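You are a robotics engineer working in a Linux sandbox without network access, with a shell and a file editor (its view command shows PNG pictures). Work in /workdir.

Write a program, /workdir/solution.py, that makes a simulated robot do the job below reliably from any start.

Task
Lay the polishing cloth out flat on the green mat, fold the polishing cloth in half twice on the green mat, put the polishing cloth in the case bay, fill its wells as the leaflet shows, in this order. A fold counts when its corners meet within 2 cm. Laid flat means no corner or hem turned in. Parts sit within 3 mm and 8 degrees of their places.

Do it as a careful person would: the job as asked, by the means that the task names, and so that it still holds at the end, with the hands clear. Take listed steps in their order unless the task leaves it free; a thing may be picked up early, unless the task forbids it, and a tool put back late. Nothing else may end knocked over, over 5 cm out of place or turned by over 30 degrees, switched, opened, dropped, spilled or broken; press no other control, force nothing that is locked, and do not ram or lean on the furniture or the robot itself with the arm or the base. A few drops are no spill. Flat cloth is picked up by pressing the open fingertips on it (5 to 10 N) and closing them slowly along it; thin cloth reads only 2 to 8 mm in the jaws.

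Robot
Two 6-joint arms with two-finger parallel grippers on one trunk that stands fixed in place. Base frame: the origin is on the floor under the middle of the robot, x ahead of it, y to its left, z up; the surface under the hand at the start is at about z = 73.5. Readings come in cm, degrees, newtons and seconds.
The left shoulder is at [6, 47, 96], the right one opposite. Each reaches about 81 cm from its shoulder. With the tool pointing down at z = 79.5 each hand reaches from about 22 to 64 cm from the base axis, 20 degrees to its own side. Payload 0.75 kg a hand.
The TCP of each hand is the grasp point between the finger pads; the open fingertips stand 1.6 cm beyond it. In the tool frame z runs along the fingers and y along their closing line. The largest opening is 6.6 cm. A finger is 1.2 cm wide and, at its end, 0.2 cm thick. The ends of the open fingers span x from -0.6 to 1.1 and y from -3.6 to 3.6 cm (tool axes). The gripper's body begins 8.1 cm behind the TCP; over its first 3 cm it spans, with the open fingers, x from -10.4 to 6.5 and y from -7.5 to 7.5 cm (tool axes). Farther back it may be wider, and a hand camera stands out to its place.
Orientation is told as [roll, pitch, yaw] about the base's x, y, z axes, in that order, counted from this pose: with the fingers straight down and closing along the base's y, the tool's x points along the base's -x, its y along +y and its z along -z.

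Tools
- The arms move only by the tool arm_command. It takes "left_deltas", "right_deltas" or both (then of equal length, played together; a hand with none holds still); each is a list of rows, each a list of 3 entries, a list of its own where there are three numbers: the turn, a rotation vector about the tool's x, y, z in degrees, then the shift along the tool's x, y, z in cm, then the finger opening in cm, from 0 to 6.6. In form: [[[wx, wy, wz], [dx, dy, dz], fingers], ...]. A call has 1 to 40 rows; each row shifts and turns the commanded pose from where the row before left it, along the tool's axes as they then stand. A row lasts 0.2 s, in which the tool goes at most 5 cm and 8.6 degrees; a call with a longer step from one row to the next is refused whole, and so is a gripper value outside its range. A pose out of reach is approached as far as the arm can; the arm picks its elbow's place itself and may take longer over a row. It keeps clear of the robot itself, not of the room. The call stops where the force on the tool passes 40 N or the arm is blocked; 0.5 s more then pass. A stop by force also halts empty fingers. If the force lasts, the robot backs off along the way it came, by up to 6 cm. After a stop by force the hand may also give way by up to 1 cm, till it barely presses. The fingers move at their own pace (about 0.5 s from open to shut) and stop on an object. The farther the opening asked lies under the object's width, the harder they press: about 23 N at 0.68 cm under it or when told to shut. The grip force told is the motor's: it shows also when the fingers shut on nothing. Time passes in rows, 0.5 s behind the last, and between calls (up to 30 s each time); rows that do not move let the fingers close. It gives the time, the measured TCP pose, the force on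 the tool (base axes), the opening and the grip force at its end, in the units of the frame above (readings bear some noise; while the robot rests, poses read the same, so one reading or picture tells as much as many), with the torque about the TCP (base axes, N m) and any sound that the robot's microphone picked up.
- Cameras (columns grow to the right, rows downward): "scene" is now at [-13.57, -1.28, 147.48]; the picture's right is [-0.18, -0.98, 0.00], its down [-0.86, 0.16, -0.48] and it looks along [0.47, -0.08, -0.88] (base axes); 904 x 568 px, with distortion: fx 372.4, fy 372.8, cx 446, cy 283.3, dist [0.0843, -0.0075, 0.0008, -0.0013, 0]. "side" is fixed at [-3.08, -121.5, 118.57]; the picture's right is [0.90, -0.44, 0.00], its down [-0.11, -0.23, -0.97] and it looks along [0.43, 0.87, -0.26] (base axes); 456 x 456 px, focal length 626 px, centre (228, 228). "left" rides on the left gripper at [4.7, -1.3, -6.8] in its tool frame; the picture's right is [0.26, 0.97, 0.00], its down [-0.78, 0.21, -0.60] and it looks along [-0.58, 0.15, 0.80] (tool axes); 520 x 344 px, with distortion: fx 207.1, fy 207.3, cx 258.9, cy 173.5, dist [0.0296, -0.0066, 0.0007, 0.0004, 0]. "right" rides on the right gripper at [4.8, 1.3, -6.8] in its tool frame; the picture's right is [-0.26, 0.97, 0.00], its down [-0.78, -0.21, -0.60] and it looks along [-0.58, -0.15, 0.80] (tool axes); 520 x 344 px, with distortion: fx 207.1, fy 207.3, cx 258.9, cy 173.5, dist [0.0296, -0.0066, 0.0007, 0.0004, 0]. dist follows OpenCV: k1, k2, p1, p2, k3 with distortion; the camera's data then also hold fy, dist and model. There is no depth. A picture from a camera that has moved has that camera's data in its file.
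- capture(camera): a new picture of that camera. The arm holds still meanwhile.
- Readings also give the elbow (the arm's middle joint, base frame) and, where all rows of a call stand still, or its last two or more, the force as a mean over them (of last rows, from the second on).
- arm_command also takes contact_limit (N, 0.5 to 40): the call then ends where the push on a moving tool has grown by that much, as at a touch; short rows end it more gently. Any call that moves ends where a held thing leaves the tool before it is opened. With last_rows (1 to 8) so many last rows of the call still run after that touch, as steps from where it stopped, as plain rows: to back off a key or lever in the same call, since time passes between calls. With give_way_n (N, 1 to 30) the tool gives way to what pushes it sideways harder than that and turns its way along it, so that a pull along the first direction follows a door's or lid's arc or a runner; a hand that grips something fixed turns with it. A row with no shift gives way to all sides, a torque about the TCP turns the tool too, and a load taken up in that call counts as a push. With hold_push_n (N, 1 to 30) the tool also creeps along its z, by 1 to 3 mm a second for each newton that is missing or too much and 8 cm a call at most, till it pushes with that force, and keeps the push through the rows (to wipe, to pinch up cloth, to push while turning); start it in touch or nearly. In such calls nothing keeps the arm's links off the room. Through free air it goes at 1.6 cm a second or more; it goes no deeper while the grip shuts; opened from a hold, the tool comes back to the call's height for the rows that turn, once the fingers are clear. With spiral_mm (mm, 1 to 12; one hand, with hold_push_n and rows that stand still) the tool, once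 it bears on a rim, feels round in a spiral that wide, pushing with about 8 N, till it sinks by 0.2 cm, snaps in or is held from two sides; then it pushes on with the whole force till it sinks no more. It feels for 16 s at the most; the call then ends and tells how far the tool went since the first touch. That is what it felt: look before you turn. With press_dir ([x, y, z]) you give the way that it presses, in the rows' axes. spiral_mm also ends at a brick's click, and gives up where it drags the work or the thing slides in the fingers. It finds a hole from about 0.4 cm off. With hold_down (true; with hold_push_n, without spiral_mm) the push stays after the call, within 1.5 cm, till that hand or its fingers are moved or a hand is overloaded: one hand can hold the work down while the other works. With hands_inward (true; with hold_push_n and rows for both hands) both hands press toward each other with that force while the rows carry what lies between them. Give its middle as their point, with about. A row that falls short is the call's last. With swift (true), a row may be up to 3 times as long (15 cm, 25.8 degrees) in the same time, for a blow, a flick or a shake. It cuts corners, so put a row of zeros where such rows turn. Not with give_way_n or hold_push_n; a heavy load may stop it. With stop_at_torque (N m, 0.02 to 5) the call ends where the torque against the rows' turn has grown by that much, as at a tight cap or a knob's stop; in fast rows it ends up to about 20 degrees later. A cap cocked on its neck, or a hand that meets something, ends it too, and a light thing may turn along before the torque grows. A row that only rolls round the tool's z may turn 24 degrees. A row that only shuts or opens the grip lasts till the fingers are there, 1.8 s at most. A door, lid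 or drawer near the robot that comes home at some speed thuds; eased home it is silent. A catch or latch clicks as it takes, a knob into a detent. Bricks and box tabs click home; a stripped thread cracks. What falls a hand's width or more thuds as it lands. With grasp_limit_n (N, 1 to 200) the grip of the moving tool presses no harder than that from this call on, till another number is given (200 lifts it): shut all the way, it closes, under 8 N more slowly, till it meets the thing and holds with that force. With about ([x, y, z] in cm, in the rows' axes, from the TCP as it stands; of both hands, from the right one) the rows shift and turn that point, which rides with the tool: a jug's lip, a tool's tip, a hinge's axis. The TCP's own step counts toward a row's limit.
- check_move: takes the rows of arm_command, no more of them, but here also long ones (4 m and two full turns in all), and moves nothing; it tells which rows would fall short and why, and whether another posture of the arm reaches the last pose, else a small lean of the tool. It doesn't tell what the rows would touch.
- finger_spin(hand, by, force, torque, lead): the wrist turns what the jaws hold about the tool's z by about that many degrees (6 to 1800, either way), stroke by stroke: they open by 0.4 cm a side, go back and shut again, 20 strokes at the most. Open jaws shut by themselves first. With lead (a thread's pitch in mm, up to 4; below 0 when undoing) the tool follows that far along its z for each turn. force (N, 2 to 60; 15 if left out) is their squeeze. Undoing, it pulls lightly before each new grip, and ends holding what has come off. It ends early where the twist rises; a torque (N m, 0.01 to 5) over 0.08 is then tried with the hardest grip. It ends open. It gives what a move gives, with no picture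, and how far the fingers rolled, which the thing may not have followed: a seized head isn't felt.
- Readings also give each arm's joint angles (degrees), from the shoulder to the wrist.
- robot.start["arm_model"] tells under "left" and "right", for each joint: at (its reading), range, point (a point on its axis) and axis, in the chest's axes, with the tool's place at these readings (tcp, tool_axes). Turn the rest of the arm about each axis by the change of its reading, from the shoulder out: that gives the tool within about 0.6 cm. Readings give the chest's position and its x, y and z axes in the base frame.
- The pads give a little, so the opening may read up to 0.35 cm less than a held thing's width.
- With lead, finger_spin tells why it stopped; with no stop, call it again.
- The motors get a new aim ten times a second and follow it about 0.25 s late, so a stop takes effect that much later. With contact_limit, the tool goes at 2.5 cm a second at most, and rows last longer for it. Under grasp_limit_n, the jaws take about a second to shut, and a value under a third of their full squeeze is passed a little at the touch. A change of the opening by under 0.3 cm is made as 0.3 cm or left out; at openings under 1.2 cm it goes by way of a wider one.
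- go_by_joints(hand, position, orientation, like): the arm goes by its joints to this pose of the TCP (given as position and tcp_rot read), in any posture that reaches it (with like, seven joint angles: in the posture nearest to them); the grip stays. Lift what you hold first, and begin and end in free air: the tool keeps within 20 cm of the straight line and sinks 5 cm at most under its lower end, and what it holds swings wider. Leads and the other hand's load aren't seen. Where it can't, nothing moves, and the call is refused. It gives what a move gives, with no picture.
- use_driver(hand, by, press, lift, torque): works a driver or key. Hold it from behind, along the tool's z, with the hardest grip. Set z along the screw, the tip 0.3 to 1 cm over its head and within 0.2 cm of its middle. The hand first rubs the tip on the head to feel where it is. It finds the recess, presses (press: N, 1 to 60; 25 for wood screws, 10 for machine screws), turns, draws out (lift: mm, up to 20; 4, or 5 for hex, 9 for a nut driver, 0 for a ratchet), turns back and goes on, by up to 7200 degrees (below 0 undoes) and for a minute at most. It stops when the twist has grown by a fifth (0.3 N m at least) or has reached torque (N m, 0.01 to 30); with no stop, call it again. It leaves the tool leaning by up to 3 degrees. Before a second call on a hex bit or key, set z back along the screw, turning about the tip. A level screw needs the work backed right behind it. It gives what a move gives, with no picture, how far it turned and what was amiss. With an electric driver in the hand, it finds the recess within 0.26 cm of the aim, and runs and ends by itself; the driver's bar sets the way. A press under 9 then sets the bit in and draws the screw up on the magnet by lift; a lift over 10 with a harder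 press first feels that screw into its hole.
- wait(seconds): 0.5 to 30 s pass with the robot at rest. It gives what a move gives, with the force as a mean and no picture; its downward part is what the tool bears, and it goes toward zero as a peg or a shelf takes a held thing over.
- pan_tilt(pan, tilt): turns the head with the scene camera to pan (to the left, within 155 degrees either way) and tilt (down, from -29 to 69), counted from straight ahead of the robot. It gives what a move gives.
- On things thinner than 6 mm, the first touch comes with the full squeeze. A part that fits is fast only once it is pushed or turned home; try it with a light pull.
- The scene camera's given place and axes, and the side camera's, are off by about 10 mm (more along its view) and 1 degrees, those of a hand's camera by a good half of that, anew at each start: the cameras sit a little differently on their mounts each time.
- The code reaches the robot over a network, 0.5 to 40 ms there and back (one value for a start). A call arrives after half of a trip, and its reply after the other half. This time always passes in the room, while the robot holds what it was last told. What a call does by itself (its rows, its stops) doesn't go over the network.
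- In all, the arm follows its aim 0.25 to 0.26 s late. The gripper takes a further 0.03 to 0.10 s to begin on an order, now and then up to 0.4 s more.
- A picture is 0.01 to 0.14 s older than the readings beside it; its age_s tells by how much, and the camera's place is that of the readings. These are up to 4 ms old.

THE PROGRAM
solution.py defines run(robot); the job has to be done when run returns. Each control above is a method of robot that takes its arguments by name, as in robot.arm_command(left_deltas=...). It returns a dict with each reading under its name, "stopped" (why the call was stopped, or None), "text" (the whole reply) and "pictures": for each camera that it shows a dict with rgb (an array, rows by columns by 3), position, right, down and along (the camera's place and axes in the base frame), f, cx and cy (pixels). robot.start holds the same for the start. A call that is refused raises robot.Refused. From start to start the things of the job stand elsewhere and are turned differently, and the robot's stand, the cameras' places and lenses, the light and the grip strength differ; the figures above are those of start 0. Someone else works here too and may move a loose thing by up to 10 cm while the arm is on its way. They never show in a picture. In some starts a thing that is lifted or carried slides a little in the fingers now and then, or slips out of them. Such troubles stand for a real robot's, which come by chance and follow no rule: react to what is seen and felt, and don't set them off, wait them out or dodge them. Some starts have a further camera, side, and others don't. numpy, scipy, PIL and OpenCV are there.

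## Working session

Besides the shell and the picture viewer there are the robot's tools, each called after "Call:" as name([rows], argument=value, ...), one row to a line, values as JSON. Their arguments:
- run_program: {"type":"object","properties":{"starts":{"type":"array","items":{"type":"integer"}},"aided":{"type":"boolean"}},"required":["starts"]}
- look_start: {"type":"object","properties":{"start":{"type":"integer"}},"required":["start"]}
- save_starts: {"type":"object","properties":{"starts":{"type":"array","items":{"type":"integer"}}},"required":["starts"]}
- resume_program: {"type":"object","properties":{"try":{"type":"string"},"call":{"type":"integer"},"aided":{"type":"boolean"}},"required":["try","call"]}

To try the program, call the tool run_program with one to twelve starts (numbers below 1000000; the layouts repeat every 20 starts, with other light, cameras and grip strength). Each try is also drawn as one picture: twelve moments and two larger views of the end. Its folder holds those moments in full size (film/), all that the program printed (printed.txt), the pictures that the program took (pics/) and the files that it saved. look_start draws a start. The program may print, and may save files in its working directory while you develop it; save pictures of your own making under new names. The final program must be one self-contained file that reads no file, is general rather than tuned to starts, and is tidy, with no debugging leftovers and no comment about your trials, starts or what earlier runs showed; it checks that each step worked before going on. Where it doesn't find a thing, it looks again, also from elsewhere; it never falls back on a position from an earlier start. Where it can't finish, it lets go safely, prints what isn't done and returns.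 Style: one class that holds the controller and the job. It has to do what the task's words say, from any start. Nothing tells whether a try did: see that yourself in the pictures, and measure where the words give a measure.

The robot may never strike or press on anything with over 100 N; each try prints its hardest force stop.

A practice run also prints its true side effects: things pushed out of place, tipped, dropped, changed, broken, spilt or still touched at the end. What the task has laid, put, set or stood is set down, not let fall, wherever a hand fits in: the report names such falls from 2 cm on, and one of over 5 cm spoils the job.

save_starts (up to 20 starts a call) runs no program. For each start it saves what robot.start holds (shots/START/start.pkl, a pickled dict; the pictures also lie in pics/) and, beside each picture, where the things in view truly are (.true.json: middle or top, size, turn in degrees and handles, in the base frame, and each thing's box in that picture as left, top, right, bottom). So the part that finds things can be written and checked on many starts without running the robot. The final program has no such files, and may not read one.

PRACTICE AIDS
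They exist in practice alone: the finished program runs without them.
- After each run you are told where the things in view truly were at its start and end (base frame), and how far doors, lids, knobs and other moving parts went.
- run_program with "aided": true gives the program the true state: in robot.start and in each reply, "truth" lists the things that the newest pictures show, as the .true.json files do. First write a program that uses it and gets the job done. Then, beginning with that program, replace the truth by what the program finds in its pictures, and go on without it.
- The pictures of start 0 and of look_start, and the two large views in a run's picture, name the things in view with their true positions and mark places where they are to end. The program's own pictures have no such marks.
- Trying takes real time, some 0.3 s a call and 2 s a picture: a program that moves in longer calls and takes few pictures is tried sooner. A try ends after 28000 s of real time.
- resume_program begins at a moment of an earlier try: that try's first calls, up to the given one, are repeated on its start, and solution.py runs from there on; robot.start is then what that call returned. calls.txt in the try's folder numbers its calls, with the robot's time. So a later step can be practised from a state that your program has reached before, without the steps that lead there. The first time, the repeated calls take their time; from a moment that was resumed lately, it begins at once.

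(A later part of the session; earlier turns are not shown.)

```bash
cd /workdir; cat src/40_cloth_hand.py src/45_flat.py
```

```text
    # ----------------------------------------------------- handling the cloth

    def surface(self, point):
        return MAT_Z if np.abs((point - self.mat) @ self.mat_axes)[:2].max() < MAT / 2 else TABLE_Z

    def corner_spot(self, hand, corner, inset, skew=0):
        """Where and how to pinch a corner with level fingertips, best across its middle line; or None."""
        point = corner["tip"] + toward(corner["yaw"]) * inset
        point = at_height(point, self.surface(point))
        x, y, _ = (corner["tip"] - self.mat) @ self.mat_axes
        if x < 0.7 - TABLE_EDGE or y > TABLE_END - 0.7:
            return None
        out = self.bearing(hand, point)
        options = []
        for change in range(-180, 180, 10):
            yaw = corner["yaw"] + skew + change
            if abs(wrap(yaw - out)) > 130:
                continue
            way = np.sign(np.cos(np.radians(yaw - out)))
            for lean in range(0, 39 if way > 0 else 31, 2):
                if self.reaches(hand, point - UP * 1.2, tool_axes(yaw, lean * way)):
                    if self.clearance(point, tool_axes(yaw, lean * way)) > 0.8:
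                        options.append((lean / 2 + abs(wrap(change, 180)) + abs(wrap(yaw - out)) / 20, yaw, lean * way))
                    break
        return (point, tool_axes(*min(options)[1:])) if options else None

    def pressing_step(self, hand, point):
        """How far the command sinks for a few newtons more; the arm is softer farther out."""
        return np.clip(0.45 * (norm((point - self.shoulder[hand])[:2]) / 50) ** 2, 0.18, 0.45)

    def press(self, points, force, rise=9):
        """Sink the fingertips from just over {hand: point} till the force has risen and reads force, friction included."""
        free = {h: self.reading[h + "_ft_force"][2] for h in points}
        steps = {h: self.pressing_step(h, points[h]) for h in points}
        sunk = dict.fromkeys(points, 0)
        while steps:
            before, way = {h: self.pose(h)[0] - points[h] for h in steps}, {}
            for h, off in before.items():
                step = steps[h] * (1.6 if off[2] > 0.9 and self.reading[h + "_ft_force"][2] - free[h] < 5 else 1)
                sunk[h] += step
                way[h] = (self.aim(h)[0] - UP * step - at_height(off, 0) * 0.6 * (off[2] > 0.6), self.aim(h)[1], None)
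            self.play(self.route([way]))
            for h, off in before.items():
                read, height = self.reading[h + "_ft_force"][2], self.pose(h)[0][2] - points[h][2]
                stalled = off[2] - height < steps[h] / 2
                if read > max(force, free[h] + rise * (1 + 0.55 * (not stalled) + 0.8 * (height > 0.55))) or sunk[h] > 3.2:
                    del steps[h]

    def touch_down(self, spots, force=11):
        """Bring the fingertips down on {hand: (point, axes)} and press them on."""
        sinking, free = dict(spots), None
        for height in (3.2, 2.4, 1.8, 1.3):
            self.steer({h: (point + UP * height, axes) for h, (point, axes) in sinking.items()})
            free = free or {h: self.reading[h + "_ft_force"][2] for h in spots}
            sinking = {h: spot for h, spot in sinking.items() if self.reading[h + "_ft_force"][2] - free[h] < 16}
            if not sinking:
                return
        self.press({h: point for h, (point, _) in sinking.items()}, force)

    def slide(self, goals):
        """Slide the pressing fingertips over the table to {hand: point}."""
        starts = {h: (self.pose(h)[0], *self.aim(h)) for h in goals}
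        ways = {h: at_height(goals[h] - starts[h][0], 0) for h in goals}
        log = []
        for _ in range(30):
            rests = {h: at_height(goals[h] - self.pose(h)[0], 0) for h in goals}
            rests = {h: rest for h, rest in rests.items() if rest @ unit(ways[h]) > 0.15}
            log.append("/".join("%.1f,%.0f" % (norm(rest), self.reading[h + "_ft_force"][2]) for h, rest in rests.items()))
            if not rests:
                break
            most = max(map(norm, rests.values()))
            share, way = np.clip(0.7, 0.3 / most, 3 / most), {}
            for h, rest in rests.items():
                start, aimed, axes = starts[h]
                gone = at_height(self.pose(h)[0] - start, 0)
                drift = gone - unit(ways[h]) * (gone @ unit(ways[h]))
                point = at_height(self.aim(h)[0] + rest * share - drift * 0.5, self.pose(h)[0][2] + aimed[2] - start[2])
                way[h] = (point, axes, None)
            if not self.play(self.route([way], 1)):
                break
        self.trace("slid " + " ".join(log), goals)

    def lift_off(self, *hands):
        """Take the sideways push off the pressing fingertips, then lift them."""
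        ends = {h: (self.pose(h)[0], *self.aim(h)) for h in hands}
        self.play(self.route([{h: (at_height(end, aimed[2]), axes, None) for h, (end, aimed, axes) in ends.items()},
                              {h: (end + UP * 3.5, axes, None) for h, (end, _, axes) in ends.items()}], 0.9))

    def peek(self, tag):
        pass

    def holds_all(self):
        return all(map(self.holds, HANDS))

    def correct_touch(self, spots, tolerance):
        """Set pressing fingertips down anew where they have missed {hand: (point, axes)}."""
        for _ in range(2):
            misses = {h: at_height(spots[h][0] - self.pose(h)[0], 0) for h in spots}
            aims = {h: self.aim(h) for h in spots if norm(misses[h]) > tolerance}
            self.trace("miss %s" % [m[:2].round(2) for m in misses.values()], [])
            if not aims:
                return
            self.play(self.route([{h: (point + misses[h] * share + UP * lift, axes, None) for h, (point, axes) in aims.items()}
                                  for share, lift in ((0, 2.6), (1, 2.6), (1, 0))], 0.7))

    def pinch(self, spots, force, tolerance=0.6):
        """Press the open fingers on {hand: (point, axes)}, shut them and lift a little; True if all hold."""
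        self.touch_down(spots, force)
        self.correct_touch(spots, tolerance)
        light = {h: point for h, (point, _) in spots.items() if self.reading[h + "_ft_force"][2] < force - 1}
        self.press(light, force, 0)
        self.trace("down off %s" % [(self.pose(h)[0] - spots[h][0]).round(2) for h in spots], spots)
        self.peek("down")
        if any(norm(self.pose(h)[0] - spots[h][0]) > 3.5 for h in spots):
            self.lift_off(*spots)
            return False
        eased = {h: (self.aim(h)[0] + UP * 0.6 * self.pressing_step(h, spots[h][0]), self.aim(h)[1], 0) for h in spots}
        if not self.play(self.route([eased, eased])):
            self.press({h: point for h, (point, _) in spots.items()}, force)
            self.grip({h: [0, 0] for h in spots})
        self.play(self.route([{h: (point + UP * 2.6, axes, 0) for h, (point, axes) in spots.items()}], 0.8))
        self.grip({h: [0] for h in spots})
        self.trace("pinch", spots)
        self.peek("up")
        return all(map(self.holds, spots))

    def corner_spots(self, corners, inset, skew=0):
        """Spots for pinching {hand: corner} with the grippers clear of each other, or None."""
        spots = {h: self.corner_spot(h, corner, inset, skew) for h, corner in corners.items()}
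        if None in spots.values():
            return None
        return spots if self.hands_apart(*(spots.get(h, self.pose(h)) for h in HANDS)) > 2 else None

    def take_corners(self, corners, inset=INSET):
        """Pinch {hand: corner} and lift them a little; False if one cannot be had.

        Close to its tip a pinch takes all layers of a corner, farther in only the top one.
        """
        self.tried = self.tried[-6:] + [c["tip"] for c in corners.values()]
        doubts = {h: self.own_doubt(corners[h]) for h in corners}
        for more, skew in ((0, 0), (0.3, 0), (0.5, 40), (0.8, -40)):
            spots = self.corner_spots(corners, inset + more, skew)
            if spots is None:
                return False
            self.approach({h: (point + UP * 4.5, axes) for h, (point, axes) in spots.items()}, OPEN)
            corners = {h: self.corner_from_hand(h, corners[h]) for h in corners}
            if None in corners.values():
                return False
            spots = self.corner_spots(corners, inset + more, skew) or spots
            for h in spots:
                self.grip_turn[h] = yaw_of(spots[h][1]) - corners[h]["yaw"]
                self.grip_doubt[h] = min(self.own_doubt(corners[h]), doubts[h])
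            self.approach({h: (point + UP * 4, axes) for h, (point, axes) in spots.items()}, 4.6 + 2 * more)
            if self.pinch(spots, 12.5):
                return True
            corners = {h: corners[h] for h in corners if not self.holds(h)}
        return False

    def held_station(self, hand, point, inward, least=0):
        """The station at which the held corner's middle line points inward, as far as the wrist turns."""
        yaw, out = self.station(hand)[1], self.bearing(hand, point)
        return point, np.clip(yaw + wrap(inward + self.grip_turn[hand] - yaw), out - 140, out + 140), least

    def let_go(self, *hands, opening=5.5, away=0):
        """Open the fingers, shift them by away and lift them off the cloth."""
        self.let_go_at = [(self.pose(h)[0], self.grip_doubt[h]) for h in hands if self.holds(h)]
        self.grip({h: np.minimum([2, 4, 5.5, 5.5], opening) for h in hands})
        aims = {h: self.aim(h) for h in hands}
        self.play(self.route([{h: (point + away + UP * z, axes, None) for h, (point, axes) in aims.items()}
                              for z in (0, 5.5)], 1.7))

    def put_down(self):
        """Lower whatever the hands still hold of the cloth onto the mat, and let go."""
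        holding = list(filter(self.holds, HANDS))
        if any(p[2] > MAT_Z + 6 or p[0] < self.mat[0] - TABLE_EDGE + 2 for p, _ in map(self.pose, holding)):
            holding = holding[:1]
            self.grip({OTHER[holding[0]]: [3, OPEN, OPEN]})
            self.park(OTHER[holding[0]])
            self.drag(holding[0], True)
        if holding:
            self.play(self.route([{h: (at_height(self.aim(h)[0], MAT_Z + 0.5), self.aim(h)[1], None) for h in holding}], 1.5))
            self.let_go(*holding)

    def hand_gap(self):
        return norm(self.pose("left")[0] - self.pose("right")[0])

    def draw_taut(self, stations_at, span, most, lag):
        """Part the hands till the cloth between them holds them back by lag; gives the span that it allows."""
        while span < most and self.carry([stations_at(span)], 1) and span - self.hand_gap() < lag and self.holds_all():
            span += 0.7 if span - self.hand_gap() > lag - 0.7 or 26 < span < 33 else 1.3
        return self.hand_gap() - 0.3

    def trace(self, tag, hands):
        pass

    # ----------------------------------------------------- laying it out flat

    def laying_line(self):
        """The y at which to lay the cloth, and the x up to which the hands then reach its far corners."""
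        def rated(y):
            spot = self.corner_spot("right", {"tip": vec(self.mat[0] - 15.5, y - 15.5, MAT_Z), "yaw": 45}, INSET)
            x = self.farthest_hem(y)
            return (abs(y - self.mat[1]) + 4 * max(0, self.mat[0] + 12.5 - x)
                    + (20 if spot is None else abs(wrap(yaw_of(spot[1]) - 45, 180)) / 10)), y, x

        self.line = self.line or min(map(rated, self.mat[1] + np.arange(-2.4, 2.5, 0.8)))[1:]
        return self.line

    def farthest_hem(self, y):
        """The x up to which both hands can stroke out the far corners of a cloth whose middle is at y."""
        for x in self.mat[0] + np.arange(13, -2, -0.5):
            points = {h: vec(x - 0.9, y + SIDE[h] * (CLOTH / 2 - 0.9), MAT_Z) for h in HANDS}
            if all(self.stroke_between(h, point, point) for h, point in points.items()):
                break
        return x

    def square_corners(self, sight):
        """The corners of a cloth that lies about square: far left, near left, near right, far right."""
        return [self.box_corner(sight, way) for way in (45, 135, 225, 315)]

    def is_flat(self, sight, lenience=0):
        corners = self.square_corners(sight)
        tips = np.array([c["tip"] for c in corners])
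        hems = norm(tips - np.roll(tips, 1, 0))
        self.trace("flat? area %.0f hems %s angles %s blunt %s over %.1f" % (sight["area"], hems.round(1), np.round([c["angle"] for c in corners]), np.round([c["blunt"] for c in corners], 1), self.overhang(sight)), [])
        return (sight["area"] > 862 - 15 * lenience and hems.min() > 28.5 - lenience / 2
                and all(60 < c["angle"] < 105 and c["blunt"] < 0.8 for c in corners)
                and self.overhang(sight) < 0.6 + lenience and abs(wrap(heading(tips[0] - tips[1]))) < 15)

    def is_nearly_flat(self, sight, pulled):
        """Whether pulling the far corners would do: they lie a little short, or the whole cloth lies too near."""
        corners = self.square_corners(sight)
        tips = np.array([c["tip"] for c in corners])
        hanging = tips[:, 0] < self.mat[0] - TABLE_EDGE + 1.5
        if hanging.any() and sight["area"] > max(600, 0.74 * np.prod(sight["sides"])):
            return True
        return (sight["area"] > (0.85 * np.prod(sight["sides"]) if hanging.any() else 740)
                and norm(tips - np.roll(tips, 1, 0))[[0, 2]].min() > 24.5
                and tips[[0, 3], 0].min() > min(self.mat[0] + 3.5, self.laying_line()[1] - 5)
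                and all(hanging[i] or self.corner_doubt(corners[i]) < 1.5 for i in (1, 2))
                and all(self.own_doubt(c) < 2.5 and not (pulled and c["angle"] > 105) for c in corners[::3]))

    def held_doubts(self, corner):
        """The doubts with which this corner was taken, if a hand has just let go of it."""
        return [doubt for point, doubt in self.let_go_at if norm((corner["tip"] - point)[:2]) < 3.2]

    def tries_at(self, corner):
        return sum(norm(corner["tip"] - tip) < 1.5 for tip in self.tried)

    def own_doubt(self, corner):
        """Like corner_doubt, but a good corner stays trusted however the fingers have bent it."""
        return min([self.corner_doubt(corner), 4] + [max(doubt, 0.9) for doubt in self.held_doubts(corner)])

    def drawing_goal(self):
        return vec(np.clip(self.mat[0] - 13, 34, 39), np.clip(self.mat[1] - 12, -5, 4), MAT_Z)

    def drag(self, hand, lift):
        """Bring the held corner down at the drawing goal, so that the cloth trails behind it.

        With lift, the cloth is first hung up and taken out over the mat.
        """
        goal = self.drawing_goal()
        if lift:
            point, yaw, _ = self.station(hand)
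            run = self.on_mat(11, TABLE_END - 3) - goal if hand == "left" else vec(17, 14, 0)
            tops = [goal + UP * 36 + run * share for share in np.arange(1, 0, -0.1)]
            top = next((p for p in tops if self.leaning(hand, p + toward(45) * 2, yaw, 30) is not None), tops[-1])
            self.carry([{hand: (at_height(point, MAT_Z + 36), yaw, 0)}, {hand: (top, yaw, 30)}])
        back = heading(self.aim(hand)[0] - goal)
        self.carry([{hand: self.held_station(hand, at_height(goal + toward(back) * gap, z), back)}
                    for gap, z in ((6, MAT_Z + 3), (2.5, MAT_Z + 0.8), (0, MAT_Z + 0.3))])
        self.trace("dragged", [hand])

    def draw_out(self, sight):
        """Draw the cloth across the mat by one corner, which straightens the hems that meet there.

        Best is a corner that points at the goal from afar, since the rest then stays behind and opens out.
        """
        goal = self.drawing_goal()

        def must_lift(hand, corner):
            way = corner["tip"] - goal
            return hand == "right" or norm(way) < 12 or abs(wrap(heading(way) - corner["yaw"])) > 110

        def cost(option):
            hand, c = option
            place = 5 if must_lift(hand, c) else max(0, (c["tip"] - goal) @ vec(1, 0.8, 0) - 14) / 6
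            return min(self.corner_doubt(c), 4) + (hand == "right") + 3 * self.tries_at(c) + place

        options = [(h, c) for c in sight["corners"] for h in HANDS if self.corner_spot(h, c, INSET)]
        if options:
            hand, corner = min(options, key=cost)
            self.trace("draw out %s" % (corner["tip"] - self.mat), [])
            if self.take_corners({hand: corner}):
                self.drag(hand, must_lift(hand, corner))

    def hem_to_take(self, sight, wish, weight):
        """The two corners that look most like the ends of one hem: (cost, corners, way); or None.

        The way is 1 where the cloth lies ahead of that hem and -1 where behind; one against the wish costs weight.
        """
        options = []
        for left, right in permutations(sight["corners"], 2):
            hem = left["tip"] - right["tip"]
            if norm(hem) < 16 or abs(wrap(heading(hem) - 90)) > 75:
                continue
            line = right["tip"] + hem * np.linspace(0.1, 0.9, 9)[:, None]
            astray = norm(line[:, None] - sight["outline"]).min(1).max()
            way = -np.sign(np.cross(hem, sight["outline"].mean(0) - right["tip"])[2])
            cost = (sum(self.own_doubt(c) + 2 * self.tries_at(c) for c in (left, right)) + astray / 4
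                    + max((28.5 - norm(hem)) / 3, min((norm(hem) - 29.5) * 1.2, 5), 0) + weight * (way != wish)
                    + 1.5 * (not self.held_doubts(left) + self.held_doubts(right)))
            options.append((cost, {"left": left, "right": right}, way))
        options.sort(key=lambda option: option[0])
        return next((option for option in options if self.corner_spots(option[1], INSET)), None)

    def hem_stations(self, x, y, height, span, way, least=0):
        """Both hands on a hem that lies across at x, with the cloth toward way (1 ahead, -1 behind)."""
        return {h: self.held_station(h, vec(x, y + SIDE[h] * span / 2, MAT_Z + height), -SIDE[h] * (90 - 45 * way),
                                     least) for h in HANDS}

    def laying_path(self, span, way):
        """The stations that lay the cloth down from its hanging height, trailing toward way; or None.

        Trailing behind, it is let down beside the table and drawn up over the edge, which smooths it. Trailing
        ahead, it is swung out and drawn a long way, which unrolls whatever is turned under.
        """
        (y, farthest), height, x = self.laying_line(), CLOTH + 4 + 1.5 * way, self.mat[0]
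        far, brink = min(x + 10.5, farthest - 2), x - TABLE_EDGE - 4
        near = next(at for at in np.arange(brink + 6.5, x, 0.5)
                    if all(self.leaning(h, vec(at - 0.5, y + SIDE[h] * 14, MAT_Z + 1)) is not None for h in HANDS))
        for short in np.arange(0, 15, 0.5):
            if way < 0:
                steps = ((x - 14, height, 25), (brink, height, 10), (brink, 20, 0), (brink + 12, 10, 0),
                         (far - short - 9, 3.5, 0), (far - short + 0.3, 1.8, 0), (far - short, 0.3, 0))
            else:
                out = x + 15 - short
                steps = ((out - 12, height, 25), (out, height, 25), (out - 10, 26, 20), (near + 8, 10, 0),
                         (near + 2, 4, 0), (near, 1.2, 0))
            path = [self.hem_stations(at, y + max(0, span - CLOTH) / 2, z, span, way, lean) for at, z, lean in steps]
            if self.ways_along(path[:2], 1) and self.ways_along(path[-2:], 1) and self.ways_along(path, 2):
                return path
        return None

    def lay_out(self, corners, way):
        """Hang the cloth from two corners and lay it down trailing toward way; gives the way it was laid, or 0.

        Where they prove not to be the ends of a hem, it is drawn over the table's edge to bare true corners.
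        """
        path = self.take_corners(corners, TIP_INSET) and self.laying_path(CLOTH - 1, way)
        if not path:
            return 0
        x, y, height = (path[0]["left"][0] + path[0]["right"][0]) / 2 - UP * (MAT_Z - 0.5)
        lifted = {h: (point + UP * 4, yaw, lean) for h, (point, yaw, lean) in zip(HANDS, map(self.station, HANDS))}
        gap = min(self.hand_gap() - 0.5, 25.5)
        if not (self.carry([lifted, self.hem_stations(x, y, CLOTH - 7, min(gap, 24), way, 25)], 3.5)
                and self.carry([self.hem_stations(x, y, height, gap, way, 25)], 1.4)):
            return 0
        span = self.draw_taut(lambda span: self.hem_stations(x, y, height, span, way, 25), gap + 1, 44, 3.45 + 0.35 * way)
        self.trace("hang %.1f way %d" % (span, way), HANDS)
        way = way if 25 < span < 31.5 else -1
        path = self.holds_all() and self.laying_path(span + 0.8, way)
        legs = path and (((path[:3], 3), (path[3:], 2.2)) if way < 0 else ((path[:1], 1), (path[1:3], 4.6), (path[3:], 2.2)))
        if not (legs and all(self.carry(*leg) and self.holds_all() for leg in legs)):
            return 0
        self.trace("laid", HANDS)
        self.let_go(*HANDS, opening=3.6)
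        return way

    def stroke_between(self, hand, start, end):
        """How the shut fingertips can stroke the mat from start to end: (start, axes, end); or None."""
        far = max(start, end, key=lambda p: norm(p - self.shoulder[hand])) - UP * 1.2
        out = self.bearing(hand, far)
        for change in sorted(range(-90, 91, 30), key=abs):
            leaning = [turn(toward(out - 90) * lean) @ tool_axes(out + change) for lean in range(0, 47, 3)]
            leaning = [axes for axes in leaning if self.reaches(hand, far, axes, 1.5)]
            axes = next((axes for margin in (4, 2.5, 1.5) for axes in leaning if self.reaches(hand, far, axes, margin)), None)
            if axes is not None and min(self.clearance(p, axes, 0) for p in (start, end)) > 0.8:
                return start + UP * (0.1 + 0.49 * np.sin(np.radians(lean_of(axes)))), axes, end
        return None

    def corner_stroke(self, hand, corner, goal):
        """The stroke (start, axes, end) that brings a far corner to goal; None if there is none.

        Where the corner is out of reach, the fingertips push it ahead from a place farther back on the side hem.
        """
        for back, short in [(0, 0), (0, 0.4), (0, 0.8)] + [(back, 0.4) for back in np.arange(1.5, 16, 1.5)]:
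            inward = -135 * SIDE[hand]
            turned = np.clip(wrap(corner["yaw"] - inward), -5, 5) if back else wrap(corner["yaw"] - inward)
            start = at_height(corner["tip"] + toward(inward + turned) * 1.3 - toward(turned) * back, MAT_Z)
            end = goal + toward(inward) * 1.3 - vec(back + short, 0, 0)
            stroke = self.stroke_between(hand, start, end)
            if stroke is not None:
                return stroke
        return None

    def stroke(self, plan):
        """Press the shut fingertips on the cloth and slide them along {hand: (start, axes, end)}."""
        self.approach({h: (point + UP * 4.5, axes) for h, (point, axes, _) in plan.items()}, 0)
        self.touch_down({h: plan[h][:2] for h in plan})
        self.correct_touch({h: plan[h][:2] for h in plan}, 0.45)
        self.slide({h: plan[h][2] for h in plan})
        self.lift_off(*plan)

    def pull_corners(self, sight):
        """Stroke the far corners out to where they belong, which draws the whole cloth onto the mat.

        Where that is out of reach, corners that have just been let go are first smoothed as far as the hands get.
        """
        far_left, near_left, near_right, far_right = self.square_corners(sight)
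        corners, near = {"left": far_left, "right": far_right}, np.array([near_left["tip"], near_right["tip"]])
        middle = vec(np.clip(near[:, 0].max() + CLOTH + 0.2, self.mat[0] + 12.4, self.mat[0] + 17),
                     np.clip(near[:, 1].mean(), self.mat[1] - 2.4, self.mat[1] + 2), MAT_Z)
        if self.held_doubts(far_right) and self.laying_line()[1] < self.mat[0] + 12:
            middle[:2] = self.laying_line()[::-1]
        self.let_go_at = []

        def strokes():
            plan = {h: self.corner_stroke(h, corners[h], middle + vec(0, SIDE[h] * (CLOTH / 2 + 0.1), 0)) for h in HANDS}
            return None if None in plan.values() else plan

        plan = strokes()
        if plan is None:
            return
        self.approach({h: (point + UP * 6, axes) for h, (point, axes, _) in plan.items()}, OPEN)
        corners = {h: self.corner_from_hand(h, corners[h]) for h in HANDS}
        plan = None if None in corners.values() else strokes()
        if plan is None:
            return
        self.trace("strokes %s" % [((p - self.mat)[:2].round(1), (e - self.mat)[:2].round(1)) for p, _, e in plan.values()], [])
        self.stroke(plan)

    def spread_sides(self, sight):
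        """Stroke the side hems apart a little behind the far corners, which opens the pleats left by the fingers."""
        far_left, near_left, near_right, far_right = (corner["tip"] for corner in self.square_corners(sight))
        edges = {"left": far_left + unit(near_left - far_left) * 6, "right": far_right + unit(near_right - far_right) * 6}
        across = unit(near_left - near_right)

        def strokes():
            plan = {}
            for h, edge in edges.items():
                start = at_height(edge - across * SIDE[h] * 1.3, MAT_Z)
                end = start + across * (((near_left + near_right) / 2 - start) @ across + SIDE[h] * (CLOTH / 2 - 0.9))
                plan[h] = self.stroke_between(h, start, end)
            return None if None in plan.values() else plan

        plan = strokes()
        if plan is None:
            return
        self.approach({h: (point + UP * 6, axes) for h, (point, axes, _) in plan.items()}, OPEN)
        edges = {h: self.edge_near(self.look_placed(h), edges[h], -across * SIDE[h]) for h in HANDS}
        plan = None if any(edge is None for edge in edges.values()) else strokes()
        if plan is not None:
            self.trace("spread %s" % [((p - self.mat)[:2].round(1), (e - self.mat)[:2].round(1)) for p, _, e in plan.values()], [])
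            self.stroke(plan)

    def unfold(self, sight):
        """Hang a folded cloth up by the top layer of its open corner, and draw it out."""
        if self.take_corners({"left": self.box_corner(sight, self.fold_heading + 135)}, 3.2):
            self.drag("left", True)
        self.put_down()

    def lay_flat(self):
        """Lay the cloth out till it is seen to lie flat on the mat; gives that sight, or None."""
        laid, pulls, spread = 0, 0, False
        for attempt in range(60):
            sight = self.see_cloth()
            if sight is None or self.is_flat(sight, min(0.5 * (attempt // 8 + max(0, pulls - 1)), 1.5)):
                return sight
            if pulls < 3 and self.is_nearly_flat(sight, pulls):
                if laid and not spread and min(c["angle"] for c in self.square_corners(sight)[::3]) < 77:
                    spread = True
                    self.spread_sides(sight)
                else:
                    pulls += 1
                    self.pull_corners(sight)
                continue
            hem = self.hem_to_take(sight, -laid or -1, 6 if laid else 2)
            self.trace("hem %s" % (hem and (round(hem[0], 1), hem[2]),), [])
            laid, pulls, spread = 0, 0, False
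            if hem and hem[0] < (13 if self.tried else 2.5):
                laid = self.lay_out(*hem[1:])
            else:
                self.draw_out(sight)
            self.put_down()
        return None
```

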